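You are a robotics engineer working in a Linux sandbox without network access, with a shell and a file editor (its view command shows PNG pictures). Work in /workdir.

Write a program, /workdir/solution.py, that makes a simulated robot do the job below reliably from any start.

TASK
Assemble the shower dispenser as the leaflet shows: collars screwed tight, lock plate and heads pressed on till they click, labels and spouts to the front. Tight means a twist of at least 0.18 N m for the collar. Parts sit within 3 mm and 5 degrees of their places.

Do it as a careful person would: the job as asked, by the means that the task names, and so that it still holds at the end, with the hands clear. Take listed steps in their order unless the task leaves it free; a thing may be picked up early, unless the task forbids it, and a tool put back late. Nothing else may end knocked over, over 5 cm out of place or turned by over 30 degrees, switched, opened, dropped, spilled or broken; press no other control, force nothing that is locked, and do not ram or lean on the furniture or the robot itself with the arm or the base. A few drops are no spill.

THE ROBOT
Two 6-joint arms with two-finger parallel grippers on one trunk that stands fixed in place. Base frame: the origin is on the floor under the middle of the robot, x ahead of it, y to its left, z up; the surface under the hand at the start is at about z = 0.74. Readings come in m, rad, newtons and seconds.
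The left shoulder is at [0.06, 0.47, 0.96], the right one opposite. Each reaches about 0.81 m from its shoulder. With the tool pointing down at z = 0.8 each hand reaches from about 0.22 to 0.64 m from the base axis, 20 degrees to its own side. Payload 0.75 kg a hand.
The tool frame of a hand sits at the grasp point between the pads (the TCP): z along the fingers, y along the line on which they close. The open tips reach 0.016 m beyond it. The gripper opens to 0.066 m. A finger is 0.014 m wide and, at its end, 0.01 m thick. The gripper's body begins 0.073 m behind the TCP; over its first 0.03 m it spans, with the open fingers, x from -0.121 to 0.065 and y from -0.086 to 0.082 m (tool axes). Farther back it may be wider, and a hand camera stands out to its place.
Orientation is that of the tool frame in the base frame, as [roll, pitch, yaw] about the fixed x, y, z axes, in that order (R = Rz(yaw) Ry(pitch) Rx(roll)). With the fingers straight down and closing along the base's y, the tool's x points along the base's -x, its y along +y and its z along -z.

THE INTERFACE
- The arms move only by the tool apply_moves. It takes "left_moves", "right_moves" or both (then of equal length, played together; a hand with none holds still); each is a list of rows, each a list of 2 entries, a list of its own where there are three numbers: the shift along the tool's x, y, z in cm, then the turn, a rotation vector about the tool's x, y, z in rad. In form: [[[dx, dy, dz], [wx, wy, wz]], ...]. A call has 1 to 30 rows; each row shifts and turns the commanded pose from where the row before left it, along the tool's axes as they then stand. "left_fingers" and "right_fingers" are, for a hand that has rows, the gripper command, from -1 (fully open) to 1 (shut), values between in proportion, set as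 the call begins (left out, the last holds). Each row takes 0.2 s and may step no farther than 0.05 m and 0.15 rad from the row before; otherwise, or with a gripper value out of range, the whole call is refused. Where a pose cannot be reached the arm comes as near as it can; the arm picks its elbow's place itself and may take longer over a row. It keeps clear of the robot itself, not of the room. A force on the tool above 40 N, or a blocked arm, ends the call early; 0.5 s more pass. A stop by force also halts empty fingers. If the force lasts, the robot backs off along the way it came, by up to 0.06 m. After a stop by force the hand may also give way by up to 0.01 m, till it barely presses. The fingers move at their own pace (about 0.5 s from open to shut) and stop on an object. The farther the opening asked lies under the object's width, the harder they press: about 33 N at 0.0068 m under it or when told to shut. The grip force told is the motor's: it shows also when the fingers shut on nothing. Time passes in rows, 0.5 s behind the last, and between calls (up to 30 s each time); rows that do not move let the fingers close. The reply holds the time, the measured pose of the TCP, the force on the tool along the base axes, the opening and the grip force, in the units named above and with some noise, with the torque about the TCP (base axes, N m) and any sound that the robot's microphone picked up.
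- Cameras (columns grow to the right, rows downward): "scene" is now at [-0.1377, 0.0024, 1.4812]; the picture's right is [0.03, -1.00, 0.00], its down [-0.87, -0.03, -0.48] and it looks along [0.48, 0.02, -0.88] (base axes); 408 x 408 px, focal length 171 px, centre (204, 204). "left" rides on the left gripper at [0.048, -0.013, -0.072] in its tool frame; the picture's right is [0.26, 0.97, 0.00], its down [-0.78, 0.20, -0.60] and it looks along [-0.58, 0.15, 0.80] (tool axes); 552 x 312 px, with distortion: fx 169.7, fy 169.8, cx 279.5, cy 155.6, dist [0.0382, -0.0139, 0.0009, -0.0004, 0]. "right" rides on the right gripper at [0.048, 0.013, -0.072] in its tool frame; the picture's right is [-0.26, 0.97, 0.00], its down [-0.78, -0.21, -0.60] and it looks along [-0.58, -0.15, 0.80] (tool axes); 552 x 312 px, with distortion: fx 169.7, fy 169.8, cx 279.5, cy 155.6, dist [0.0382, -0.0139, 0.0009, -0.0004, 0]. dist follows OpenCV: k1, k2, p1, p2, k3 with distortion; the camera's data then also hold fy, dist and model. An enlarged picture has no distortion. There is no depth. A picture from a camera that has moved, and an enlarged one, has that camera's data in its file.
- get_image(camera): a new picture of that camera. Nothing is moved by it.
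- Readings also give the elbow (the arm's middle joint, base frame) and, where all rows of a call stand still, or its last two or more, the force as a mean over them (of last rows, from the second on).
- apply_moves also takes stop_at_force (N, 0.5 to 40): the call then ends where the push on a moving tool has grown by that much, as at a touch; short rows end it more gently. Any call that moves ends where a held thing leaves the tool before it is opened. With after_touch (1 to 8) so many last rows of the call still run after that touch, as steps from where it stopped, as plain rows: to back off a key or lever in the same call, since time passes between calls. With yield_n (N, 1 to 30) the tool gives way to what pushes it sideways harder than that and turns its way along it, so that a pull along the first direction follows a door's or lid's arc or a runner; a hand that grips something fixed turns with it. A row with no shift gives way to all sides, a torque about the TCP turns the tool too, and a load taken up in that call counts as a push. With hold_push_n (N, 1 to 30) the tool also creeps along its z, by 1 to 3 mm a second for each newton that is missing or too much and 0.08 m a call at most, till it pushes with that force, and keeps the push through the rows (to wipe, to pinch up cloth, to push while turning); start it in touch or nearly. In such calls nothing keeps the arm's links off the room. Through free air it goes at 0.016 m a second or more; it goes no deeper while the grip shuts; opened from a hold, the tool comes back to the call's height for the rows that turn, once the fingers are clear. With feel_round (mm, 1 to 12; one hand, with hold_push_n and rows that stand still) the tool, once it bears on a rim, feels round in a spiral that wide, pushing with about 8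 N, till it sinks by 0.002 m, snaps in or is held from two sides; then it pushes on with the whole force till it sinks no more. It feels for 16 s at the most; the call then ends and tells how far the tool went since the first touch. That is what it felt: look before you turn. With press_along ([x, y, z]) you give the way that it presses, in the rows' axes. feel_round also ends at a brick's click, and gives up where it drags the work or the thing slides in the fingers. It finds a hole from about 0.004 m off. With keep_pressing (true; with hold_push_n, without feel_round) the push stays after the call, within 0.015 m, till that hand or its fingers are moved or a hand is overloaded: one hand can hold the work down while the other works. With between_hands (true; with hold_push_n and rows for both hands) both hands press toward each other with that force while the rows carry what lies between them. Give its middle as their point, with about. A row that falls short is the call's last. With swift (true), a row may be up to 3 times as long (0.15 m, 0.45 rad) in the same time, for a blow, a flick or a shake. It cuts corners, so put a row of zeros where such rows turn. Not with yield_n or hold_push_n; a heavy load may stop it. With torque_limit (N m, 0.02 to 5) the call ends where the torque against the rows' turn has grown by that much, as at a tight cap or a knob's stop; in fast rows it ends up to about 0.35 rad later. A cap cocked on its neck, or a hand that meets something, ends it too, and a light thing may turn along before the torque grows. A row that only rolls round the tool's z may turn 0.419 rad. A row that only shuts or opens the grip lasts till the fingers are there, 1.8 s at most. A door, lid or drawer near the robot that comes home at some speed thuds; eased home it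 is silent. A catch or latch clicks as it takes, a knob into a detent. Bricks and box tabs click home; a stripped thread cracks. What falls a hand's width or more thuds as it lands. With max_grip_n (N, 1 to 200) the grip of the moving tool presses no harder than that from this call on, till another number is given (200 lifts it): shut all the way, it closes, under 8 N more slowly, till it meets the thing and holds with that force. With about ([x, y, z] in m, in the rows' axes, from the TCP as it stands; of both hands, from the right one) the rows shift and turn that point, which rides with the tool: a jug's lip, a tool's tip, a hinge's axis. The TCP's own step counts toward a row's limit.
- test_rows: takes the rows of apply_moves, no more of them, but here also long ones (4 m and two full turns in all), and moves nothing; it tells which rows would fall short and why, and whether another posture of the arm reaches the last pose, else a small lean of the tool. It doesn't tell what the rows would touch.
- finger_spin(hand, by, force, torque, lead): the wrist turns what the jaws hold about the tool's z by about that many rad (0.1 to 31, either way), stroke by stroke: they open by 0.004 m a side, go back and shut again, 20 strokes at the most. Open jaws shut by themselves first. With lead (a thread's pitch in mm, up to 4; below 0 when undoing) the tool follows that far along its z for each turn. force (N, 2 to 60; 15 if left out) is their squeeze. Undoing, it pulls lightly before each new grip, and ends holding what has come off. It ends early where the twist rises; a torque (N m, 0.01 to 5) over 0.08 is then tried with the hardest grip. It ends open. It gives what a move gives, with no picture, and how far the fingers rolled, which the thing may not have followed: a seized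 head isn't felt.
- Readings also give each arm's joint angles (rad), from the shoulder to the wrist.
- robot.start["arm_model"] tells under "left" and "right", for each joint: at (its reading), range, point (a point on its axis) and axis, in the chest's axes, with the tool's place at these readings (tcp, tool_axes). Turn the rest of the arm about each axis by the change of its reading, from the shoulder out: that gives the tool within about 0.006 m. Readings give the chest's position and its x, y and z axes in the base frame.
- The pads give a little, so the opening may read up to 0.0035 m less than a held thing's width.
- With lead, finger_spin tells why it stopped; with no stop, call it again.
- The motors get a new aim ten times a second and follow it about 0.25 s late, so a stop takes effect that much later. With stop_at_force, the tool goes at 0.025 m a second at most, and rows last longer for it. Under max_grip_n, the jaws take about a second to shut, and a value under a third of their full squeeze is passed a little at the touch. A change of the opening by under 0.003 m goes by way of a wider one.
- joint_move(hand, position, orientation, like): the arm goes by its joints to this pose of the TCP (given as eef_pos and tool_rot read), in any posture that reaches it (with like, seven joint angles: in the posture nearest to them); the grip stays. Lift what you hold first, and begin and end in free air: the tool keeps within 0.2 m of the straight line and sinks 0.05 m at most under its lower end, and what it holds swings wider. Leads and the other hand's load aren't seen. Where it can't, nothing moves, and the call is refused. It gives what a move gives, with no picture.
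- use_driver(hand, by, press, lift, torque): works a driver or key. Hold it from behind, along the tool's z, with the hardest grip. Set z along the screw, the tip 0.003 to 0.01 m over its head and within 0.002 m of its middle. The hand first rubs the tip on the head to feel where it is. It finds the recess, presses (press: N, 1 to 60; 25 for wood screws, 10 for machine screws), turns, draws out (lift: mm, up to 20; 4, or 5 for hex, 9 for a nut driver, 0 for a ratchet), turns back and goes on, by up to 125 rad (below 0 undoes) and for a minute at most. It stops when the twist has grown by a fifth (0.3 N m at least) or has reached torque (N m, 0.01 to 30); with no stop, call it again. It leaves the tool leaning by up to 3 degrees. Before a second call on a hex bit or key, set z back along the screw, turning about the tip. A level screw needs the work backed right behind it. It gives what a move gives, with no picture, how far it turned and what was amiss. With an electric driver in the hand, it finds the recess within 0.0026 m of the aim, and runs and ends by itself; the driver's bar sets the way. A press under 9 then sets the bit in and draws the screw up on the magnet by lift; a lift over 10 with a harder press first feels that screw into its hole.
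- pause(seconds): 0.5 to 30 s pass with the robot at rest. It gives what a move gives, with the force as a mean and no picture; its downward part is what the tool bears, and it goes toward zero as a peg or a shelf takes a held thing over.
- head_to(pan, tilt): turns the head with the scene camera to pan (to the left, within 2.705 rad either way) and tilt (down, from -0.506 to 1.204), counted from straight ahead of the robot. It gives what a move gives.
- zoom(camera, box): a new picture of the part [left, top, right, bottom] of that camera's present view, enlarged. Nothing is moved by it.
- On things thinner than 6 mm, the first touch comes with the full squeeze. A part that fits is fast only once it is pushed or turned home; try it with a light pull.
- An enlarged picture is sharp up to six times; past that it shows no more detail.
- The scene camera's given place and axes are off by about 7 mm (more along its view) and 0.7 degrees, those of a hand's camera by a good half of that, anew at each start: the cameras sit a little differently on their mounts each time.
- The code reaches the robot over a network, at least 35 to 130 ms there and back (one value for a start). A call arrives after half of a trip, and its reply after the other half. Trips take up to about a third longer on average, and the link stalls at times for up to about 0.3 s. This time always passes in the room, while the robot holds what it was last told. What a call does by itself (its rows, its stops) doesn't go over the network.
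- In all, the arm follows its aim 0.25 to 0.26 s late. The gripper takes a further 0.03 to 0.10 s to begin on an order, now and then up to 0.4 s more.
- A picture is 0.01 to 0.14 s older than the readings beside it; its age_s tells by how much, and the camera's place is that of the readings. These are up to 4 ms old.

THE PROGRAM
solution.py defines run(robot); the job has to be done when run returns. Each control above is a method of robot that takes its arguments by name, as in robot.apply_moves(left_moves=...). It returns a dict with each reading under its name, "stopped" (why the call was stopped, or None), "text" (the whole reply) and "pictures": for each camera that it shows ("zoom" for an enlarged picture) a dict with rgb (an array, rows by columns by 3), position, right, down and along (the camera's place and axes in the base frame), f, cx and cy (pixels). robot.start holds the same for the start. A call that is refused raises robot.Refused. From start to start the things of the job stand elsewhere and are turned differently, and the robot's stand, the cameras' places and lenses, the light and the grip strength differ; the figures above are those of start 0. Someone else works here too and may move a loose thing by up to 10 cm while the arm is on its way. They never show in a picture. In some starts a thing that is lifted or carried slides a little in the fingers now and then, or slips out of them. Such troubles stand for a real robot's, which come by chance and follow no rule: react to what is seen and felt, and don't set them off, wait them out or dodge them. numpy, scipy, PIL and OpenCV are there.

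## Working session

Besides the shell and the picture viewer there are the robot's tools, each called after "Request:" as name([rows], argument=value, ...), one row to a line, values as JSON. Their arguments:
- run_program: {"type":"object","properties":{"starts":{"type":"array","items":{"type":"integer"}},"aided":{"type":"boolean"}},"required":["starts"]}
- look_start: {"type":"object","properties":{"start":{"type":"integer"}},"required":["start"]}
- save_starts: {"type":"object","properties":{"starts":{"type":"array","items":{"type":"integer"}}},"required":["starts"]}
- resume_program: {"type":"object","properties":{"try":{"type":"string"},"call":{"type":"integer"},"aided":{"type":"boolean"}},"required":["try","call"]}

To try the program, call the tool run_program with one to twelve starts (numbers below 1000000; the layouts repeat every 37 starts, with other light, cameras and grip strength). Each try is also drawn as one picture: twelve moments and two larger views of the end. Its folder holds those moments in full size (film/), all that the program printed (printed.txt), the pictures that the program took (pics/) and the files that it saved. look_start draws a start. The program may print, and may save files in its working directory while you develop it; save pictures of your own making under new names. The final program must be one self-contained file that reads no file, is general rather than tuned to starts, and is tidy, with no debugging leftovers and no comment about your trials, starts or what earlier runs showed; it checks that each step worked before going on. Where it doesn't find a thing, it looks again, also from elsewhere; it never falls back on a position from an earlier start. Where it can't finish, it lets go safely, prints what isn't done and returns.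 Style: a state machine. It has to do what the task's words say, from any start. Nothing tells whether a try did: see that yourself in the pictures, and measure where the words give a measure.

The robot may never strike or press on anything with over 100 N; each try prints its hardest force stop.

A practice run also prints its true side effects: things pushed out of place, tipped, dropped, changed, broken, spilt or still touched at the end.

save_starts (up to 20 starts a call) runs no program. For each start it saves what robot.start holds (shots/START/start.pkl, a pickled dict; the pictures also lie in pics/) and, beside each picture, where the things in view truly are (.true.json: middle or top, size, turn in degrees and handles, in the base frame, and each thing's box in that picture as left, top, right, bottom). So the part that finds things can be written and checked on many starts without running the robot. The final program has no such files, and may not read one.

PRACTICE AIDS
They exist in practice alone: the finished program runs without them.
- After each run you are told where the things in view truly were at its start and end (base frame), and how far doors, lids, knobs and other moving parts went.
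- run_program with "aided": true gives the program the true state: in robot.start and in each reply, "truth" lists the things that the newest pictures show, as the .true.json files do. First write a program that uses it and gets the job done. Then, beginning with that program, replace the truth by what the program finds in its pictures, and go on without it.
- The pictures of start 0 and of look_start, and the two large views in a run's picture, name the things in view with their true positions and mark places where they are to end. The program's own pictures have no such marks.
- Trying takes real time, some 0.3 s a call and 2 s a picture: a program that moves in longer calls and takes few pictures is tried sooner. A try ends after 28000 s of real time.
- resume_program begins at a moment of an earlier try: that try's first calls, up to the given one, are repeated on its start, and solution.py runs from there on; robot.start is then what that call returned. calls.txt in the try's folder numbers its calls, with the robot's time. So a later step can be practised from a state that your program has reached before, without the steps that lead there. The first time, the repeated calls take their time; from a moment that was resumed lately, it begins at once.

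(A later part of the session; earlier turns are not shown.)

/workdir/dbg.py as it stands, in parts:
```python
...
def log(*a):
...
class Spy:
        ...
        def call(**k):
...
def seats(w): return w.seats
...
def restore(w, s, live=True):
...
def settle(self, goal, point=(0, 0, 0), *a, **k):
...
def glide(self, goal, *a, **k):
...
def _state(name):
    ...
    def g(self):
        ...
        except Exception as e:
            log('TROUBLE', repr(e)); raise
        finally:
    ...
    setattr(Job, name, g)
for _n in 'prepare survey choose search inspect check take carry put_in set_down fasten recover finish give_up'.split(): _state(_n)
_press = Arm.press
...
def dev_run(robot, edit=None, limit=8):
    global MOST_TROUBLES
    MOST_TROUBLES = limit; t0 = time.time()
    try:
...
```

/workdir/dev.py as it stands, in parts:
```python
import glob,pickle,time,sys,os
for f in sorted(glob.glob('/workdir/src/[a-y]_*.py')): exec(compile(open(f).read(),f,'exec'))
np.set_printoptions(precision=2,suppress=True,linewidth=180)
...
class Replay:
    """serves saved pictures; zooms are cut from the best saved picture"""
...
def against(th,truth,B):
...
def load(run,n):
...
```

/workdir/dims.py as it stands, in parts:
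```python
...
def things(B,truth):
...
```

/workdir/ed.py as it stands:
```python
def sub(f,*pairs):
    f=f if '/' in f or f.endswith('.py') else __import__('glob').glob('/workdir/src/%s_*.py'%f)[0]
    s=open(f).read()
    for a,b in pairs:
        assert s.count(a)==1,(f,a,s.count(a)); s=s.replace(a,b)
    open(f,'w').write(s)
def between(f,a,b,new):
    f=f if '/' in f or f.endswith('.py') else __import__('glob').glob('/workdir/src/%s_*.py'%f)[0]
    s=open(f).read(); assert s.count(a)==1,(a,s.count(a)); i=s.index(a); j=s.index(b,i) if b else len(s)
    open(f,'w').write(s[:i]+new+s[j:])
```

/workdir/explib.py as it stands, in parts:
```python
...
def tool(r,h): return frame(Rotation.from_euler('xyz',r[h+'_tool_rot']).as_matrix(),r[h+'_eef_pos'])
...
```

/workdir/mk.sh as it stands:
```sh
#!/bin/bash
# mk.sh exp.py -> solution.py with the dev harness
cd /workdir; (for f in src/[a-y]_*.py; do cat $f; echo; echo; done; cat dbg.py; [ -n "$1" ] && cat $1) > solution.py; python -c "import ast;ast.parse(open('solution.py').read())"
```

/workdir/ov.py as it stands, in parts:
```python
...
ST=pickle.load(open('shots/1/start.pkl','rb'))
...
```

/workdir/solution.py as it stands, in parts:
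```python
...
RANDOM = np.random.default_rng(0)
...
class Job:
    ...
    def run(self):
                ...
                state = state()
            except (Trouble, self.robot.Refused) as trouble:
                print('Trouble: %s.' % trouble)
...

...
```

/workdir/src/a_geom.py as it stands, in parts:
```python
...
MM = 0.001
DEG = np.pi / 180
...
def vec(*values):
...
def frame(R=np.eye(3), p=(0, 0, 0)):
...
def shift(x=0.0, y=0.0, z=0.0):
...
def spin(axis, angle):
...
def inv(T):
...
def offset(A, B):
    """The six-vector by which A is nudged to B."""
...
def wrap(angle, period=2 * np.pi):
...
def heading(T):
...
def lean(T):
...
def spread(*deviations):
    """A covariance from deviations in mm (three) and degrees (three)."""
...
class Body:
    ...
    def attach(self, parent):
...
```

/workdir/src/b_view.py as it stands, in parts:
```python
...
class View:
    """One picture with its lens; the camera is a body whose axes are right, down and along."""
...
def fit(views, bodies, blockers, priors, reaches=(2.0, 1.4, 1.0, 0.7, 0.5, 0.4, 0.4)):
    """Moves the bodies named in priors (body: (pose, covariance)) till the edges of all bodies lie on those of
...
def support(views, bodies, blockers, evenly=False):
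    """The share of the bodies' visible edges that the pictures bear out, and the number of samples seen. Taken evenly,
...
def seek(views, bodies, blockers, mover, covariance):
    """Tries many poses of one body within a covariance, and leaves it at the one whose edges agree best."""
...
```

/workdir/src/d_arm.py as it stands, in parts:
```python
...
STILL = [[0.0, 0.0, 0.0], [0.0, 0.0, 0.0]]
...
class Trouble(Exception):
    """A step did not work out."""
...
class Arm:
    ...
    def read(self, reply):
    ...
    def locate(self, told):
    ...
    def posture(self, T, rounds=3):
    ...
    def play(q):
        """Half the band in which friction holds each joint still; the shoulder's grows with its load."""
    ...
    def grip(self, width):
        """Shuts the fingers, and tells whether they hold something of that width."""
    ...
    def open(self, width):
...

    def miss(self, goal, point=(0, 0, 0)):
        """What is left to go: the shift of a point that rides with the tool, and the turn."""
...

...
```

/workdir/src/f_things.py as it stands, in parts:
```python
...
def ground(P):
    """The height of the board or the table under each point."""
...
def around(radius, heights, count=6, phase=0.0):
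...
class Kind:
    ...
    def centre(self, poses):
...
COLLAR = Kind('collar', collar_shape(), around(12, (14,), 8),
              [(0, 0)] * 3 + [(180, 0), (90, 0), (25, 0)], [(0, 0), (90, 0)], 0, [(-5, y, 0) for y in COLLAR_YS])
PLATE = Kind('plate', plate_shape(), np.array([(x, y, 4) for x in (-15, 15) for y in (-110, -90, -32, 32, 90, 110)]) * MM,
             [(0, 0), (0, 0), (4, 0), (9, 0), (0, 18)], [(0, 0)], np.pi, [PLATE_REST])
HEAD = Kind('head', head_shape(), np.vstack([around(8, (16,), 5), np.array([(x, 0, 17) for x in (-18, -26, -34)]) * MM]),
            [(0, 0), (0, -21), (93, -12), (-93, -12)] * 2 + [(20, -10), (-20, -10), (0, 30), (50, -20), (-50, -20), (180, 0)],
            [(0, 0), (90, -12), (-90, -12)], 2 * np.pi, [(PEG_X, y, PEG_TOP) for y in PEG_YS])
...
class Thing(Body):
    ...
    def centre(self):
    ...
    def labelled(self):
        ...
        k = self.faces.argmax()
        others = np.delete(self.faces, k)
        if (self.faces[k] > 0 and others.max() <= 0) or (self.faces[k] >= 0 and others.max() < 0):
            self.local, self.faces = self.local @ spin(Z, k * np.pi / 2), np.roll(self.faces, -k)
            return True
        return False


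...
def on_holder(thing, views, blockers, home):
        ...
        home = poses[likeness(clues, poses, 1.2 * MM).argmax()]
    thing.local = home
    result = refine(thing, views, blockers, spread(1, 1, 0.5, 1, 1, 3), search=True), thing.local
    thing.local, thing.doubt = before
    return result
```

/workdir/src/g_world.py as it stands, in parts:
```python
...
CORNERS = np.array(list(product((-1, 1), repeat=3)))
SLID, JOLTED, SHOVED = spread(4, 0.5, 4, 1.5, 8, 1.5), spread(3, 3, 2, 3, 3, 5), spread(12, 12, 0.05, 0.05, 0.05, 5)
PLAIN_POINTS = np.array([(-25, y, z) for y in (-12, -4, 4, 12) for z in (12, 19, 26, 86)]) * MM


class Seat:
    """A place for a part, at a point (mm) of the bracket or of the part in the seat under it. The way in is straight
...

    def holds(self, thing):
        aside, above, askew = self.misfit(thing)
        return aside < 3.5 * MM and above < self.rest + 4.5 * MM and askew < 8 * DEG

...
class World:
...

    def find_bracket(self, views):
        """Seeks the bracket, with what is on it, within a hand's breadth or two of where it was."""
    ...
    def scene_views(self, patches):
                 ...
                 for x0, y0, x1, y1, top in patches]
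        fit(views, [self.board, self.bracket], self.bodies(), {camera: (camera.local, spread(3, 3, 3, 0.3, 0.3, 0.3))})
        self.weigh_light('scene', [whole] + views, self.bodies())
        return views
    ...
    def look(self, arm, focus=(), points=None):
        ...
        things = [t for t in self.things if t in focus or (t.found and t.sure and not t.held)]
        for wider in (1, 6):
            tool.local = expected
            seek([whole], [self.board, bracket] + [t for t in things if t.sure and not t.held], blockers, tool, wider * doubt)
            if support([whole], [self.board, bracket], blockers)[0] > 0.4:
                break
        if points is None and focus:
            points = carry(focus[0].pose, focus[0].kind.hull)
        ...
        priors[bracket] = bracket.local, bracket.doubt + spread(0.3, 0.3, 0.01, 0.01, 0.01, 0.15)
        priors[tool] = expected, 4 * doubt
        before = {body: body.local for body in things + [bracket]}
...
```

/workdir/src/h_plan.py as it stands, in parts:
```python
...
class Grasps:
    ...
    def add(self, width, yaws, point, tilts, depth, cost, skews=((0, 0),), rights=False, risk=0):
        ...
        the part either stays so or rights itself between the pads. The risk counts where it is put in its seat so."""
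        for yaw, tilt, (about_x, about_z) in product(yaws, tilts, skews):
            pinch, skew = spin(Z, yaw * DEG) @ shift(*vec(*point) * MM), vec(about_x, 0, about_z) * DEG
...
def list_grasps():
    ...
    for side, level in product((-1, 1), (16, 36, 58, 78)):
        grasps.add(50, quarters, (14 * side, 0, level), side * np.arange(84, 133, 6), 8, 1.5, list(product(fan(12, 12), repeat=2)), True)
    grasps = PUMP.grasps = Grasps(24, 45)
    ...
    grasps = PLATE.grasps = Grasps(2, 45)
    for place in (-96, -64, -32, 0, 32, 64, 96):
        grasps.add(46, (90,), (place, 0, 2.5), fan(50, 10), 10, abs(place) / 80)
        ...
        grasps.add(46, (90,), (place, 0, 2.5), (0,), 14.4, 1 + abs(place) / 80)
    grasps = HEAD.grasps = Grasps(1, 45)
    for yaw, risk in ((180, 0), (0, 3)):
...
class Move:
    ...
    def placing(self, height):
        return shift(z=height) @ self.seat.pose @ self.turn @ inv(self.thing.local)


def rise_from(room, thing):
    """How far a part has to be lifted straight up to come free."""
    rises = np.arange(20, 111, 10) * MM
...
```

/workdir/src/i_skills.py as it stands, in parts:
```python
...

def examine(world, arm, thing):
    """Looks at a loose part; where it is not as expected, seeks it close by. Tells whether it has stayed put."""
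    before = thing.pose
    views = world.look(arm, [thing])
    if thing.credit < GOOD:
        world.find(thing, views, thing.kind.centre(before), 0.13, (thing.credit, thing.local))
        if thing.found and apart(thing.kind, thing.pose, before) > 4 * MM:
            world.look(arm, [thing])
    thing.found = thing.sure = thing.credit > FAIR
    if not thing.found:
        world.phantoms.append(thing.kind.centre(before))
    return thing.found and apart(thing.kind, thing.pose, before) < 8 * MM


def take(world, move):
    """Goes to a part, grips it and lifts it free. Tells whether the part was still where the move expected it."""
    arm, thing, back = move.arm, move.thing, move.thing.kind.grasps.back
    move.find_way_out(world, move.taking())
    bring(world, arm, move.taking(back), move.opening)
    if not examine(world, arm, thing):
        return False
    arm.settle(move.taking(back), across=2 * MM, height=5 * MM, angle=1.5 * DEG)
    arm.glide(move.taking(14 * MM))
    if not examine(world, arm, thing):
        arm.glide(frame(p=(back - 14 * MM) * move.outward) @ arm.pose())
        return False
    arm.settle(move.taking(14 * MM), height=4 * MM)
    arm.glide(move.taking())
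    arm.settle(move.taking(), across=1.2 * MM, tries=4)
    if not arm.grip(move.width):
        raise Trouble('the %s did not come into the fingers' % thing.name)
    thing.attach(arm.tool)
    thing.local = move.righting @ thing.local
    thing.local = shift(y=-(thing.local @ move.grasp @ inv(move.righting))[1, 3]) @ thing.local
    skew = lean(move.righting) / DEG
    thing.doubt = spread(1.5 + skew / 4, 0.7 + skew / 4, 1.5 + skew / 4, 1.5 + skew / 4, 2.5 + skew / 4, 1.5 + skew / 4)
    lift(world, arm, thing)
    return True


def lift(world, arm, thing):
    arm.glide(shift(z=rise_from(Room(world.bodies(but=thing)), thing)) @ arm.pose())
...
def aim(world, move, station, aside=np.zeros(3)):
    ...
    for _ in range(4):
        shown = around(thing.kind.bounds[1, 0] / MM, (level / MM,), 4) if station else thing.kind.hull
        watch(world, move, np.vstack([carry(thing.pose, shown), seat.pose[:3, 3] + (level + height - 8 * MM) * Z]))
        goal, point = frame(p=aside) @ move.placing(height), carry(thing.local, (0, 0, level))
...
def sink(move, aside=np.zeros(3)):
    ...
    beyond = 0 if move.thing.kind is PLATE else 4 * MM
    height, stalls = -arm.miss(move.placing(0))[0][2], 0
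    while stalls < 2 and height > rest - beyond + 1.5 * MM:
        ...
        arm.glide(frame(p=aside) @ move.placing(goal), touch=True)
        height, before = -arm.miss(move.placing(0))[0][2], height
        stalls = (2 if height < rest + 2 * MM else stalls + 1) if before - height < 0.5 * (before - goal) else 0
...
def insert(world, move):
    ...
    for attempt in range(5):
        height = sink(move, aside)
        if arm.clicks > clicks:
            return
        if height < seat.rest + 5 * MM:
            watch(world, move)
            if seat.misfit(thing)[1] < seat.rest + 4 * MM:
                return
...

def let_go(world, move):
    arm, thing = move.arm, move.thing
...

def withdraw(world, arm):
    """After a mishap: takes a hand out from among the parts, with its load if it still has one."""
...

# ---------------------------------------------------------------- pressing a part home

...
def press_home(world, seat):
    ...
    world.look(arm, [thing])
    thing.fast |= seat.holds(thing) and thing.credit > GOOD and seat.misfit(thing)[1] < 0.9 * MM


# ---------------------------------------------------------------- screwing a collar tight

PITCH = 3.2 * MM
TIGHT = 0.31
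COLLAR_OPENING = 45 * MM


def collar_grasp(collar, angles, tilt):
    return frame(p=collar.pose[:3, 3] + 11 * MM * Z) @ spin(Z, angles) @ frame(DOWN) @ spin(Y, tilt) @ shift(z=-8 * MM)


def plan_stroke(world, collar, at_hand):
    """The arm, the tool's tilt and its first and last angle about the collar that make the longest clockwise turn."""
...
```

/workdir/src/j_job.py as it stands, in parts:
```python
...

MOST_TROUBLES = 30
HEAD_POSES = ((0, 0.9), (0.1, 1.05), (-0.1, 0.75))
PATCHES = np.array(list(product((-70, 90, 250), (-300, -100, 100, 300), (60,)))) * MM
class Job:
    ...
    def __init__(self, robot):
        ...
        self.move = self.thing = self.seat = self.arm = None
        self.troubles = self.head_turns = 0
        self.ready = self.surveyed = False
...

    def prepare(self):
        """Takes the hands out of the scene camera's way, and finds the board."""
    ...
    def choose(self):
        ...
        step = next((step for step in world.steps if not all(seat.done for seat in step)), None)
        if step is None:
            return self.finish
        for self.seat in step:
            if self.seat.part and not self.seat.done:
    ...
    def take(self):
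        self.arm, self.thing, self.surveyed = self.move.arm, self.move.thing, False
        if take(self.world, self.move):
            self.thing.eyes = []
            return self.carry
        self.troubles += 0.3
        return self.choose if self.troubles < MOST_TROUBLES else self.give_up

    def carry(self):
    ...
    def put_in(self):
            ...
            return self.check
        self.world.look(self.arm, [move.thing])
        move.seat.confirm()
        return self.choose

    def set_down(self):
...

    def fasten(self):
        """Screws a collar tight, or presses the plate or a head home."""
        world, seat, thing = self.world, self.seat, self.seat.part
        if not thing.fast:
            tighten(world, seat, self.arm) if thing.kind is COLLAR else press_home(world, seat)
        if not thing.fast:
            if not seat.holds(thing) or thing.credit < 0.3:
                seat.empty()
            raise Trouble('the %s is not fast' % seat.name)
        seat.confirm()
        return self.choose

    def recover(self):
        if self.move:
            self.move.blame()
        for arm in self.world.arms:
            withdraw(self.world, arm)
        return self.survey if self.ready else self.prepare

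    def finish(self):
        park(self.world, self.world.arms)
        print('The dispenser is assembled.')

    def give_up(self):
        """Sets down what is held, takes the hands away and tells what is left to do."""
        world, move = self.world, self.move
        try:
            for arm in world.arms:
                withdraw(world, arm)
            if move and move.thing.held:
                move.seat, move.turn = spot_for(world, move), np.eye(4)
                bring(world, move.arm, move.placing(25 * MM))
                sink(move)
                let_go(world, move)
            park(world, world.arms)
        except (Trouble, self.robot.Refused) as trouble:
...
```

```bash
cd /workdir && mkdir -p /tmp/old && sed 's#/workdir/src/#/workdir/bak/s4/#' dev.py > /tmp/old/dev.py && cp t13.py /tmp/old/ && (python /tmp/old/t13.py 14 24 | cut -c1-250 &) ; cat > t18.py <<'EOF'
from t13 import *
w,B=world(14); t=w.things[3]; print(t.local[:3,3]*1e3,B,[a.mount[:3,3] for a in w.arms])
room=Room(w.bodies(but=t)); g=PLATE.grasps
for a in w.arms:
    tools=t.pose@g.twins[:,None]@g.taken; q,play=a.posture(tools,1)
    c=room.strain(a,tools,g.openings); print(a.side,play.max(),c.min(),(c<NEVER).sum())
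    for k in np.argsort(c.ravel())[:3]:
        T=tools.reshape(-1,4,4)[k]; print(T[:3,3]*1e3,T[:3,2],play.ravel()[k],a.posture(shift(z=.03)@T)[1],a.posture(T@shift(z=-.045))[1])
o=Options(w,t); print(o.taking.min(), o.landing(w.seats[9])[0].min())
w,B=world(24); 
for t in w.things[-3:]: print(t.centre*1e3,lean(t.pose)/DEG,heading(t.pose)/DEG,Options(w,t).taking.min())
EOF
python t18.py; sleep 45
```

```text
[165.  -30.   13.5] [0.45 0.09 0.75] [array([-0.39,  0.38,  0.21]), array([-0.39, -0.56,  0.21])]
left 0.5001401186158989 1000.0 0
[163.59   2.    24.89] [ 0.16 -0.   -0.99] -0.4924949420479505 -0.3523150758927367 -0.28272929591191986
[166.28   5.8   24.06] [-0.14 -0.42 -0.9 ] -0.5826705580896294 -0.4438336526946334 -0.39573281459410237
[163.72   5.8   24.06] [ 0.14 -0.42 -0.9 ] -0.03732395922493392 0.10287782178152427 0.40278059124930476
right -0.4074926069934801 1000.0 0
[ 165.   -133.66   22.43] [ 0.    0.77 -0.64] -0.8380460266876795 -0.6922988337533664 -0.300897302448105
[ 165.   -132.43   23.66] [ 0.    0.64 -0.77] -0.70926595808786 -0.5656807511579067 -0.5441260172046227
[ 165.   -131.     24.66] [ 0.    0.5  -0.87] -0.6074547899555742 -0.4670800581474399 -0.42291431476259067
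1000.0 0.0
[ 146.25 -274.37   22.38] 0.7260011928311115 -1.4447189347168938 0.00017424057255939653
[ 146.25 -214.22   22.37] 1.6471794906512205 -1.4402906758966687 0.0008969257105527194
[ 139.38 -342.2    15.75] 164.65015744358186 -51.723765079370516 1000.0
```

```bash
cd /workdir && cat >> t18.py <<'EOF'
w,B=world(14); t=w.things[3]; room=Room(w.bodies(but=t)); a=w.arms[0]
tools=(t.pose@g.twins[:,None]@g.taken).reshape(-1,4,4); q,play=a.posture(tools,1); f,b=room.hand_gaps(a,tools,q,np.tile(g.openings,2),3)
for k in np.flatnonzero(play>.1)[::2]: print(tools[k][:3,3]*1e3,tools[k][:3,2],tools[k][:3,0],'play %.2f f %.1f b %.1f'%(play[k],f[k].min()*1e3,b[k].min()*1e3),b[k].argmin(),b.shape[1])
EOF
python t18.py | tail -n +14 | head -40; PYTHONPATH=/tmp/old python /tmp/old/t13.py 14 | cut -c1-250
```

```text
[163.85   7.16  23.28] [ 0.13 -0.57 -0.81] [-0.09 -0.82  0.57] play 0.12 f 1.4 b 0.4 76 125
[164.     8.36  22.29] [ 0.11 -0.71 -0.7 ] [-0.11 -0.71  0.7 ] play 0.12 f 1.2 b -7.1 124 125
[163.72  37.8   24.06] [ 0.14 -0.42 -0.9 ] [-0.07 -0.91  0.42] play 0.27 f -3.4 b -1.5 77 125
[163.85  39.16  23.28] [ 0.13 -0.57 -0.81] [-0.09 -0.82  0.57] play 0.34 f -3.6 b -1.0 82 125
[164.    40.36  22.29] [ 0.11 -0.71 -0.7 ] [-0.11 -0.71  0.7 ] play 0.29 f -3.8 b -7.1 124 125
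[165.    71.    24.66] [-0.   -0.5  -0.87] [-0.   -0.87  0.5 ] play 0.10 f 12.4 b -3.6 81 125
[165.    73.66  22.43] [-0.   -0.77 -0.64] [-0.   -0.64  0.77] play 0.11 f 2.5 b -20.0 124 125
[163.64  68.33  24.59] [ 0.15 -0.26 -0.95] [-0.04 -0.97  0.26] play 0.35 f 4.4 b -2.5 76 125
[163.72  69.8   24.06] [ 0.14 -0.42 -0.9 ] [-0.07 -0.91  0.42] play 0.48 f 2.5 b 0.4 81 125
[163.85  71.16  23.28] [ 0.13 -0.57 -0.81] [-0.09 -0.82  0.57] play 0.50 f 1.4 b -5.0 42 125
[164.    72.36  22.29] [ 0.11 -0.71 -0.7 ] [-0.11 -0.71  0.7 ] play 0.42 f 0.8 b -13.4 43 125
[165.    73.66  22.43] [-0.   -0.77 -0.64] [ 0.    0.64 -0.77] play 0.11 f 2.5 b -20.0 124 125
[165.    71.    24.66] [-0.   -0.5  -0.87] [ 0.    0.87 -0.5 ] play 0.10 f 12.4 b -2.4 67 125
[164.    72.36  22.29] [ 0.11 -0.71 -0.7 ] [ 0.11  0.71 -0.7 ] play 0.42 f 0.8 b -13.4 49 125
[163.85  71.16  23.28] [ 0.13 -0.57 -0.81] [ 0.09  0.82 -0.57] play 0.50 f 1.4 b -5.8 67 125
[163.72  69.8   24.06] [ 0.14 -0.42 -0.9 ] [ 0.07  0.91 -0.42] play 0.48 f 2.5 b -3.5 67 125
[163.64  68.33  24.59] [ 0.15 -0.26 -0.95] [ 0.04  0.97 -0.26] play 0.35 f 4.4 b -2.4 68 125
[164.1   40.89  21.71] [ 0.1  -0.77 -0.63] [ 0.12  0.64 -0.76] play 0.23 f -3.9 b -19.9 124 125
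[163.92  39.79  22.81] [ 0.12 -0.64 -0.76] [ 0.1   0.77 -0.63] play 0.33 f -3.7 b -1.9 69 125
[163.78  38.5   23.7 ] [ 0.14 -0.5  -0.86] [ 0.08  0.87 -0.49] play 0.32 f -3.5 b 5.7 69 125
[163.68  37.08  24.35] [ 0.15 -0.34 -0.93] [ 0.05  0.94 -0.34] play 0.19 f -3.3 b 16.6 69 125
[163.92   7.79  22.81] [ 0.12 -0.64 -0.76] [ 0.1   0.77 -0.63] play 0.14 f 1.2 b 5.0 124 125Traceback (most recent call last):
  File "/tmp/old/t13.py", line 1, in <module>
    from dev import *
  File "/tmp/old/dev.py", line 2, in <module>
    for f in sorted(glob.glob('/workdir/bak/s4/[a-y]_*.py')): exec(compile(open(f).read(),f,'exec'))
                                                              ~~~~^^^^^^^^^^^^^^^^^^^^^^^^^^^^^^^^^^
  File "/workdir/bak/s4/a_geom.py", line 4, in <module>
    import cv2
ModuleNotFoundError: No module named 'cv2'
```

```bash
cd /workdir && echo $PYTHONPATH; python /tmp/old/t13.py 14 | cut -c1-250; cat >> t18.py <<'EOF'
print('----'); print([ (x.name,(x.centre*1e3).round()) for x in w.things[:3]])
for k,s in enumerate(w.seats[:3]): w.things[k].local=s.pose
for x in w.things[4:10]: x.found=False
room=Room(w.bodies(but=t)); f,b=room.hand_gaps(a,tools,q,np.tile(g.openings,2),3); c=room.strain(a,tools,np.tile(g.openings,2))
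for k in np.flatnonzero(c<NEVER): print(tools[k][:3,3]*1e3,tools[k][:3,2],tools[k][:3,0],'play %.2f f %.1f b %.1f'%(play[k],f[k].min()*1e3,b[k].min()*1e3),b[k].argmin(),c[k],room.strain(a,shift(z=.03)@tools[k][None],.046),ways_out(room,a,tools[k][None],vec(.063),.045)[0])
EOF
python t18.py | sed -n '/----/,$p'
```

```text
14 [0.45 0.09] orL0.1 grL0.2 blL1.0 puL1.2 puL1.2 puL1.5 coR1.0 (l -6 2.9) coR1.5 (l 0 5.6) coR4.3 (l 0 5.6) plL6.2 heR0.8 heR2.6 heR4.1* heL1.1 37s
----
[('green bottle', array([ 80., 299.,  53.])), ('blue bottle', array([106., 178.,  53.])), ('orange bottle', array([-77., 375.,  53.]))]
```

```bash
cd /workdir && cat > t18.py <<'EOF'
from t13 import *
w,B=world(14); t=w.things[3]; t.local=PLATE.homes[0]; a=w.arms[0]
for k,s in enumerate(w.seats[:3]): w.things[k].local=s.pose
for x in w.things[4:10]: x.found=False
room=Room(w.bodies(but=t))
g=Grasps(2,45)
for place in range(0,105,8):
  for sk,depth in ((9,9),(14,7),(18,5),(0,10)):
    g.add(46,(90,),(place,0,2.5),fan(55,5),depth,0,((-sk,0),(sk,0)))
tools=(t.pose@g.twins[:,None]@g.taken).reshape(-1,4,4); op=np.tile(g.openings,2)-3*MM; q,play=a.posture(tools,1)
f,b=room.hand_gaps(a,tools,q,op,3); c=room.strain(a,tools,op)
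for k in np.argsort(c)[:25]: 
  if c[k]<NEVER: print((tools[k][:3,3]*1e3).round(),tools[k][:3,2],tools[k][:3,0],'play %.2f f %.1f b %.1f c %.1f'%(play[k],f[k].min()*1e3,b[k].min()*1e3,c[k]),room.strain(a,shift(z=.03)@tools[k][None],.046),ways_out(room,a,tools[k][None],vec(.063),.045)[0])
EOF
python t18.py
```

```text
[164.  75.  25.] [ 0.16 -0.09 -0.98] [-0.01 -1.    0.09] play 0.14 f 9.3 b 14.6 c 1.6 [0.59] [0.68]
```

```bash
cd /workdir && python - <<'EOF'
from ed import *
between('h',"    for place in (-96, -64","    grasps = HEAD.grasps","""    for place in (-108, -96, -64, -32, 0, 32, 64, 96, 108):
        cost = abs(place) / 80
        grasps.add(46, (90,), (place, 0, 2.5), fan(50, 10), 10, cost)
        grasps.add(46, (90,), (place, 0, 2.5), (0,), 14.4, cost + 1)
        grasps.add(46, (90,), (place, 0, 2.5), fan(45, 5), 9, cost + 1.5, product((-9, 9), (0,)))
""")
sub('h',("        for yaw, tilt, (about_x, about_z) in product(yaws, tilts, skews):","        for yaw, tilt, (about_x, about_z) in product(yaws, tilts, skews):"),
("list(product(fan(12, 12), repeat=2))","product(fan(12, 12), repeat=2)"))

# skills
sub('i',("""    arm.glide(move.taking())
    arm.settle(move.taking(), across=1.2 * MM, tries=4)
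""","""    arm.glide(move.taking())
    if -arm.miss(move.taking())[0] @ move.outward > 5 * MM:
        raise Trouble('the fingers have met something beside the %s' % thing.name)
    arm.settle(move.taking(), across=1.2 * MM, tries=3)
"""),
("""        shown = around(thing.kind.bounds[1, 0] / MM, (level / MM,), 4) if station else thing.kind.hull
""","""        closely = station and thing.kind is not HEAD
        shown = around(thing.kind.bounds[1, 0] / MM, (level / MM,), 4) if closely else thing.kind.hull
"""),
("""        height = sink(move, aside)
        if arm.clicks > clicks:
""","""        height = sink(move, aside)
        if thing.kind is HEAD and height > seat.rest + 4 * MM:
            arm.feel()
            height = move.height()
        if arm.clicks > clicks:
"""),
("height, stalls = -arm.miss(move.placing(0))[0][2], 0","height, stalls = move.height(), 0"),
("height, before = -arm.miss(move.placing(0))[0][2], height","height, before = move.height(), height"),
)
sub('h',("""        return shift(z=height) @ self.seat.pose @ self.turn @ inv(self.thing.local)
""","""        return shift(z=height) @ self.seat.pose @ self.turn @ inv(self.thing.local)

    def height(self):
        return self.thing.pose[2, 3] - self.seat.pose[2, 3]
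"""))
sub('d',("""    def miss(self, goal""","""    def feel(self):
        \"\"\"Feels round for a hole under a held part that bears on its rim.\"\"\"
        self.call([STILL] * 2, hold_push_n=12, feel_round=4, press_along=(-self.pose()[2, :3]).tolist())
        self.aim = self.q

    def miss(self, goal"""))

# world
sub('g',("""        for wider in (1, 6):
            tool.local = expected
            seek([whole], [self.board, bracket] + [t for t in things if t.sure and not t.held], blockers, tool, wider * doubt)
            if support([whole], [self.board, bracket], blockers)[0] > 0.4:
                break
""","""        marks, results = [self.board, bracket] + [t for t in things if t.sure and not t.held], []
        for wider in (1, 6, 30):
            tool.local = expected
            seek([whole], marks, blockers, tool, wider * doubt)
            fit([whole], marks, blockers, {tool: (expected, 4 * wider * doubt)}, (1.4, 1.0))
            results.append((support([whole], marks, blockers)[0] - 0.05 * len(results), wider, tool.local))
            if results[-1][0] > GOOD:
                break
        _, wider, tool.local = max(results, key=lambda result: result[0])
"""),
("priors[tool] = expected, 4 * doubt","priors[tool] = expected, (3 + wider) * doubt"),
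("""        fit(views, [self.board, self.bracket], self.bodies(), {camera: (camera.local, spread(3, 3, 3, 0.3, 0.3, 0.3))})
        self.weigh_light""","""        self.follow_board(views)
        fit(views, [self.board, self.bracket], self.bodies(), {camera: (camera.local, spread(3, 3, 3, 0.3, 0.3, 0.3))})
        self.weigh_light"""),
("""    def find_bracket(self, views):""","""    def follow_board(self, views):
        \"\"\"Where the board has slid, moves all that does not stand on it the other way.\"\"\"
        camera, blockers = self.scene_camera, self.bodies()
        start, before = camera.local, support(views, [self.board], blockers)[0]
        seek(views, [self.board], blockers, camera, SLIDING)
        fit(views, [self.board], blockers, {camera: (start, SLIDING)})
        if support(views, [self.board], blockers)[0] < before + 0.05:
            camera.local = start
        moved = camera.local @ inv(start)
        for body in [self.shelf, self.leaflet] + [t for t in self.things if t.parent is None and ground(t.centre) < 0]:
            body.local = moved @ body.local
        for arm in self.arms:
            arm.mount = moved @ arm.mount
            arm.locate(arm.told)

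    def find_bracket(self, views):"""),
("""SLID, JOLTED, SHOVED = spread(4, 0.5, 4, 1.5, 8, 1.5), spread(3, 3, 2, 3, 3, 5), spread(12, 12, 0.05, 0.05, 0.05, 5)
PLAIN_POINTS = np.array([(-25, y, z) for y in (-12, -4, 4, 12) for z in (12, 19, 26, 86)]) * MM
""","""PLAIN_POINTS = np.array([(-25, y, z) for y in (-12, -4, 4, 12) for z in (12, 19, 26, 86)]) * MM
SLID, JOLTED = spread(4, 0.5, 4, 1.5, 8, 1.5), spread(3, 3, 2, 3, 3, 5)
SHOVED, SLIDING = spread(12, 12, 0.05, 0.05, 0.05, 5), spread(10, 15, 0.01, 0.001, 0.001, 1.2)
"""))
sub('g',("""        self.follow_board(views)
        fit(views""","""        if len(views) > 1:
            self.follow_board(views)
        fit(views"""))
EOF
grep -n "CORNERS =" src/*; cat > t19.py <<'EOF'
# replay looks with the current code
exec(open('ov.py').read().split("if __name__")[0])
def relook(run,n,ex=False):
    d=load(run,n); w=World(Replay(ST,d['pics'])); restore(w,d['before'],False); arm=w.arms[d['side']=='right']; arm.read_camera=lambda told:None
    for s in w.seats:
        if s.part and s.done: s.part.fast=True
    focus=[w.things[i] for i in d['focus']]; g=arm.pose(); t0=time.time(); msg='ok'
    try:
        if ex: msg=examine(w,arm,focus[0])
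        else: w.look(arm,focus,d['points'])
    except Trouble as e: msg=e
    print(run,n,msg,'moved',offset(g,arm.pose())*U,'%.2f'%support([View(d['pics'][0],arm.camera)],[w.board,w.bracket],w.bodies()+arm.fingers)[0],[('%.2f'%t.credit,)+against(t,d['truth'],d['B'])[:4] for t in focus],'%.1fs'%(time.time()-t0))
    return w,arm,d
if __name__=='__main__':
    for a in sys.argv[2:]:
        run,n=a.split(':'); relook(run,int(n),sys.argv[1]=='x')
EOF
python t19.py l 027_start11:49 027_start11:50 027_start11:51 027_start11:52 027_start8:30 027_start8:31 027_start8:37 027_start8:1; python t19.py x 027_start11:33 027_start11:34 027_start11:40 027_start11:41 027_start11:37 027_start24:34 027_start24:35 027_start24:36 027_start24:37
```

```text
src/g_world.py:6:CORNERS = np.array(list(product((-1, 1), repeat=3)))
027_start11 49 ok moved [ 5.71  4.22  1.38 -1.12 -3.5   0.  ] 0.57 [('0.78', array([ 8.49,  5.09, -0.59]), 21, 21, 2)] 1.2s
027_start11 50 ok moved [ 0.75 -0.56  0.56 -0.18 -0.47 -0.19] 0.42 [('0.73', array([7.22, 2.45, 2.38]), 20, 21, 1)] 0.9s
027_start11 51 the right camera does not show the board and the bracket where they were moved [0. 0. 0. 0. 0. 0.] 0.12 [('0.74', array([ 0.85,  3.5 , -1.51]), 1, 10, -2)] 1.2s
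027_start11 52 the right camera does not show the board and the bracket where they were moved [0. 0. 0. 0. 0. 0.] 0.17 [('0.74', array([ 1.49,  2.96, -0.18]), 2, 7, -3)] 1.1s
027_start8 30 ok moved [ 0.59 -1.7   3.    0.08 -0.32 -0.68] 0.66 [('0.83', array([-0.86,  0.45,  0.33]), 3, 2, 1), ('0.05', array([-0.19,  0.44,  0.16]), 0, 0, 0)] 0.9s
027_start8 31 ok moved [ 0.44 -0.3   0.39  0.03 -0.03 -0.03] 0.70 [('0.75', array([-0.93, -0.28,  0.78]), 1, 3, 0), ('0.07', array([ 1.81, -0.38,  0.11]), 0, 0, 0)] 1.0s
027_start8 37 ok moved [ 0.67  0.02  0.46  0.01  0.07 -0.04] 0.75 [('0.88', array([ 0.09, -0.45,  0.22]), 0, 2, 0)] 1.4s
027_start8 1 ok moved [-11.49  -8.31  -0.93  -2.79   0.98   2.36] 0.73 [] 0.6s
027_start11 33 False moved [-0.18  2.3   0.7   0.06 -0.02  0.58] 0.75 [('0.79', array([-0.04,  2.15, -0.41]), 94, 95, 114)] 3.5s
027_start11 34 False moved [-0.29 -0.02 -0.68 -0.09  0.08  0.03] 0.75 [('0.34', array([ -5.26, -12.88,   5.86]), 105, 95, 119)] 2.4s
027_start11 40 False moved [-0.89  0.06  0.93 -0.19  0.06  0.24] 0.66 [('0.80', array([-0.94,  0.92,  0.08]), 95, 95, 114)] 3.0s
027_start11 41 False moved [-1.1   0.22  0.34 -0.32 -0.14  0.02] 0.85 [('0.78', array([-0.39,  1.12, -0.41]), 95, 95, 115)] 3.2s
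027_start11 37 False moved [-1.96 -0.58  0.26  0.35 -0.5  -0.1 ] 0.80 [('0.20', array([ -0.22,  -5.26, -14.75]), 93, 0, -12)] 3.2s
027_start24 34 False moved [-0.34  0.17  0.24  0.03 -0.   -0.01] 0.85 [('0.73', array([-3.23, -0.55, -2.76]), 17, 21, -2)] 1.0s
027_start24 35 False moved [-4.09 -0.82  0.17  0.35 -0.34  0.27] 0.79 [('0.81', array([-0.95,  0.59, -3.98]), 22, 21, 0)] 1.1s
027_start24 36 True moved [-0.9   0.29 -0.33 -0.08  0.02 -0.01] 0.75 [('0.66', array([-2.86,  0.75, -1.19]), 22, 21, 0)] 0.9s
027_start24 37 True moved [-0.15  0.46 -1.08  0.05  0.09  0.02] 0.79 [('0.71', array([-2.87, -0.25, -1.4 ]), 28, 21, -3)] 0.8s
```

```bash
cd /workdir && python - <<'EOF'
from ed import *
sub('f',("""        others = np.delete(self.faces, k)
        if (self.faces[k] > 0 and others.max() <= 0) or (self.faces[k] >= 0 and others.max() < 0):
            self.local, self.faces = self.local @ spin(Z, k * np.pi / 2), np.roll(self.faces, -k)
            return True
        return False
""","""        second, best = np.sort(self.faces)[-2:]
        if best >= 0 and best > 3 * second:
            self.local, self.faces = self.local @ spin(Z, k * np.pi / 2), np.roll(self.faces, -k)
            return True
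        if best != 0:
            self.faces = np.zeros(4)
        return False
"""),
("""    thing.local = home
    result = refine(thing, views, blockers, spread(1, 1, 0.5, 1, 1, 3), search=True), thing.local
""","""    thing.local = inv(thing.base) @ home
    result = refine(thing, views, blockers, spread(1, 1, 0.5, 1, 1, 3), search=True), thing.local
"""))
between('i',"def examine","def lift",'''def examine(world, arm, thing):
    """Looks at a part; where it is not as expected, seeks it close by, or turned in its seat. Tells whether it has
    stayed put."""
    before = thing.pose
    views = world.look(arm, [thing])
    if thing.seat:
        if thing.credit < GOOD:
            turned = on_holder(thing, views, world.bodies(but=thing) + arm.fingers, thing.seat.pose)
            thing.credit, thing.local = max(turned, (thing.credit, thing.local), key=lambda result: result[0])
        return thing.credit > 0.3
    if thing.credit < GOOD:
        world.find(thing, views, thing.kind.centre(before), 0.13, (thing.credit, thing.local))
        if thing.found and apart(thing.kind, thing.pose, before) > 4 * MM:
            world.look(arm, [thing])
    thing.found = thing.sure = thing.credit > FAIR
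    if not thing.found:
        world.phantoms.append(thing.kind.centre(before))
    return thing.found and apart(thing.kind, thing.pose, before) < 8 * MM


def grasp(world, move):
    """Goes to a part and grips it. Tells whether the part was still where the move expected it."""
    arm, thing, back = move.arm, move.thing, move.thing.kind.grasps.back
    move.find_way_out(world, move.taking())
    bring(world, arm, move.taking(back), move.opening)
    if not examine(world, arm, thing):
        return False
    arm.settle(move.taking(back), across=2 * MM, height=5 * MM, angle=1.5 * DEG)
    arm.glide(move.taking(14 * MM))
    if not examine(world, arm, thing):
        arm.glide(frame(p=(back - 14 * MM) * move.outward) @ arm.pose())
        return False
    arm.settle(move.taking(14 * MM), height=4 * MM)
    arm.glide(move.taking())
    if -arm.miss(move.taking())[0] @ move.outward > 5 * MM:
        raise Trouble('the fingers have met something beside the %s' % thing.name)
    arm.settle(move.taking(), across=1.2 * MM, tries=3)
    if not arm.grip(move.width):
        raise Trouble('the %s did not come into the fingers' % thing.name)
    return True


def pick_up(world, move):
    """Takes the gripped part as riding with the tool, centred between the pads, and lifts it free."""
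    thing, skew = move.thing, lean(move.righting) / DEG / 4
    thing.attach(move.arm.tool)
    thing.local = move.righting @ thing.local
    thing.local = shift(y=-(thing.local @ move.grasp @ inv(move.righting))[1, 3]) @ thing.local
    thing.doubt = spread(*vec(1.5, 0.7, 1.5, 1.5, 2.5, 1.5) + skew)
    lift(world, move.arm, thing)


''')
between('i',"def let_go","def withdraw",'''def back_off(world, move):
    move.arm.open(move.opening)
    move.find_way_out(world, move.arm.pose())
    move.arm.glide(frame(p=move.thing.kind.grasps.back * move.outward) @ move.arm.pose())


def let_go(world, move):
    move.thing.attach(None)
    move.thing.doubt = spread(1, 1, 1.5, 1, 1, 1)
    if move.thing.fast:
        move.seat.fill(move.thing)
    back_off(world, move)


''')
sub('i',("# ---------------------------------------------------------------- pressing a part home","# ---------------------------------------------------------------- pressing a part home, and turning a spout to the front"),
("""    thing.fast |= seat.holds(thing) and thing.credit > GOOD and seat.misfit(thing)[1] < 0.9 * MM
""","""    thing.fast |= seat.holds(thing) and thing.credit > GOOD and seat.misfit(thing)[1] < 0.9 * MM


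def swivel(world, seat):
    head = seat.part
    move = Options(world, head).direct(seat)
    if move.cost >= NEVER or not grasp(world, move):
        raise Trouble('the %s cannot be gripped' % seat.name)
    arm, axis = move.arm, frame(p=head.pose[:3, 3])
    turning = spin(Z, -seat.yaw())
    arm.glide(axis @ turning @ inv(axis) @ arm.pose(), touch=True)
    head.local, head.doubt = head.local @ turning, spread(0.5, 0.5, 0.5, 1, 1, 5)
    back_off(world, move)
    examine(world, arm, head)
"""))
sub('g',("""    def holds(self, thing):
        aside""","""    def yaw(self):
        return wrap(heading(self.part.pose) - heading(self.pose))

    def holds(self, thing):
        aside"""))
between('j',"MOST_TROUBLES = 30","HEAD_POSES","PATIENCE = 450\n")
between('j',"        self.troubles = self.head_turns = 0","    def prepare",'''        self.head_turns = self.searches = self.swivels = 0
        self.ready = self.surveyed = self.reviewed = False
        self.unsearched = []

    def run(self):
        """Each step uses up some of the patience, and one that fails ten times as much."""
        state, patience = self.prepare, PATIENCE
        while state:
            try:
                state, patience = state(), patience - 1
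            except (Trouble, ValueError, self.robot.Refused) as trouble:
                print('Trouble: %s.' % trouble)
                state, patience = self.recover, patience - 10
            if state and patience < 0:
                state = self.give_up

''')
sub('j',("""        if step is None:
            return self.finish
""","""        if step is None:
            return self.finish if self.reviewed else self.review
"""),
("""        if take(self.world, self.move):
            self.thing.eyes = []
            return self.carry
        self.troubles += 0.3
        return self.choose if self.troubles < MOST_TROUBLES else self.give_up
""","""        if not grasp(self.world, self.move):
            return self.choose
        pick_up(self.world, self.move)
        self.thing.eyes = []
        return self.carry
"""),
("""        self.world.look(self.arm, [move.thing])
        move.seat.confirm()
        return self.choose
""","""        examine(self.world, self.arm, move.thing)
        return self.choose
"""))
between('j',"    def fasten","    def recover",'''    def fasten(self):
        """Screws a collar tight, or presses the plate or a head home."""
        world, seat, thing = self.world, self.seat, self.seat.part
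        if not thing.fast and thing.kind is COLLAR:
            tighten(world, seat, self.arm)
        elif not thing.fast:
            press_home(world, seat)
        if not thing.fast:
            if not seat.holds(thing) or thing.credit < 0.3:
                seat.empty()
            raise Trouble('the %s is not fast' % seat.name)
        if thing.kind is HEAD and abs(seat.yaw()) > 3.5 * DEG and self.swivels < 4:
            return self.straighten
        seat.confirm()
        return self.choose

    def straighten(self):
        self.swivels += 1
        swivel(self.world, self.seat)
        return self.fasten

    def review(self):
        """Looks at each head once more, as the work on its neighbours may have turned it or knocked it off."""
        world, seats = self.world, self.world.steps[-1]
        arm, pose = viewpoint(world, np.vstack([carry(seat.pose, HEAD.core) for seat in seats]))
        if arm:
            bring(world, arm, pose)
            for seat in seats:
                seat.done, seat.part.doubt = False, spread(0.7, 0.7, 0.7, 1, 1, 4)
                if not examine(world, arm, seat.part):
                    seat.empty()
        self.reviewed = True
        return self.choose

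''')
sub('dbg.py',("    global MOST_TROUBLES\n    MOST_TROUBLES = limit;","    global PATIENCE\n    PATIENCE = 110 + 14 * limit;"),
("'prepare survey choose search inspect check take carry put_in set_down fasten recover finish give_up'","'prepare survey choose search inspect check take carry put_in set_down fasten straighten review recover finish give_up'"))
EOF
sed -n '/^class Job/,/def search/p' src/j_job.py | head -80
```

```text
class Job:
    """Each state is a method that does one step, checks it, and gives the next state."""

    def __init__(self, robot):
        self.robot, self.world = robot, World(robot)
        self.move = self.thing = self.seat = self.arm = None
        self.head_turns = self.searches = self.swivels = 0
        self.ready = self.surveyed = self.reviewed = False
        self.unsearched = []

    def run(self):
        """Each step uses up some of the patience, and one that fails ten times as much."""
        state, patience = self.prepare, PATIENCE
        while state:
            try:
                state, patience = state(), patience - 1
            except (Trouble, ValueError, self.robot.Refused) as trouble:
                print('Trouble: %s.' % trouble)
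                state, patience = self.recover, patience - 10
            if state and patience < 0:
                state = self.give_up

    def prepare(self):
        """Takes the hands out of the scene camera's way, and finds the board."""
        for arm in self.world.arms:
            if not arm.parked:
                arm.follow(np.linspace(arm.q, arm.parking, 12)[1:])
        pan, tilt = HEAD_POSES[self.head_turns % len(HEAD_POSES)]
        self.head_turns += 1
        self.robot.head_to(pan=pan, tilt=tilt)
        self.ready = self.world.find_board()
        if not self.ready:
            raise Trouble('the board is not to be seen')
        self.world.find_leaflet()
        return self.survey

    def survey(self):
        park(self.world, self.world.arms)
        self.ready = self.surveyed = self.world.survey()
        if not self.ready:
            raise Trouble('the board has moved')
        return self.choose

    def choose(self):
        """Picks what to do next within the leaflet's first step that is not yet done."""
        world = self.world
        if self.move and self.move.thing.held:
            return self.carry
        self.move = None
        step = next((step for step in world.steps if not all(seat.done for seat in step)), None)
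        if step is None:
            return self.finish if self.reviewed else self.review
        for self.seat in step:
            if self.seat.part and not self.seat.done:
                return self.fasten
        parts = [thing for thing in world.things if not thing.seat and any(seat.takes(thing) for seat in step)]
        for self.thing in parts:
            if not self.thing.found:
                return self.search if self.surveyed else self.survey
            if self.thing.credit < FAIR or world.seat_under(self.thing):
                return self.inspect
        known = [thing for thing in parts if thing.labelled() or len(thing.eyes) > 3]
        self.thing = min(parts, key=lambda thing: len(thing.eyes))
        if known:
            self.move = best_move(world, known, step)
        return self.take if self.move else self.inspect

    def search(self):
```

```bash
cd /workdir && python - <<'EOF'
from ed import *
sub('j',("            except (Trouble, ValueError, self.robot.Refused) as trouble:","            except self.troubles as trouble:"),
("        except (Trouble, self.robot.Refused) as trouble:","        except self.troubles as trouble:"),
("        self.robot, self.world = robot, World(robot)\n","        self.robot, self.world = robot, World(robot)\n        self.troubles = Trouble, ValueError, robot.Refused\n"))
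sub('i',("        return thing.credit > 0.3\n","        return thing.credit > 0.2\n"))
sub('dbg.py',("log('TROUBLE', repr(e)); raise","log('TROUBLE', repr(e), '' if isinstance(e, Trouble) else traceback.format_exc()); raise"))
EOF
cat > exp.py <<'EOF'
def run(robot):
    global sink, best_move
    _sink, _best, count = sink, best_move, dict(sink=0, move=0)
    def sink(move, aside=np.zeros(3)):
        if move.thing.kind is HEAD and isinstance(move.seat, Seat):
            count['sink'] += 1
            if count['sink'] == 1:
                a = RANDOM.uniform(0, 6.28); aside = 2.8 * MM * vec(np.cos(a), np.sin(a), 0); log('HOOK aside', aside * 1e3)
                move.arm.settle(frame(p=aside) @ move.placing(18 * MM), across=0.5 * MM)
        return _sink(move, aside)
    def best_move(world, things, seats):
        m = _best(world, things, seats)
        if m and m.thing.kind is HEAD and isinstance(m.seat, Seat) and sum(s.done for s in seats) == 1:
            m.turn = spin(Z, 7 * DEG); log('HOOK yaw')
        return m
    dev_run(robot, None, 6)
EOF
./mk.sh exp.py && python -m pyflakes solution.py 2>/dev/null | head; python t13.py 14 | cut -c1-250
```

```text
14 [0.45 0.09] orL0.1 grL0.2 blL1.0 puL1.2 puL1.2 puL1.5 coR1.7 (l -6 2.9) coR2.7 (l 0 5.6) coR5.4 (l 0 5.6) plL5.2 heR1.1 heR4.3* heL1.1 heR4.3* heR1.9 46s
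```

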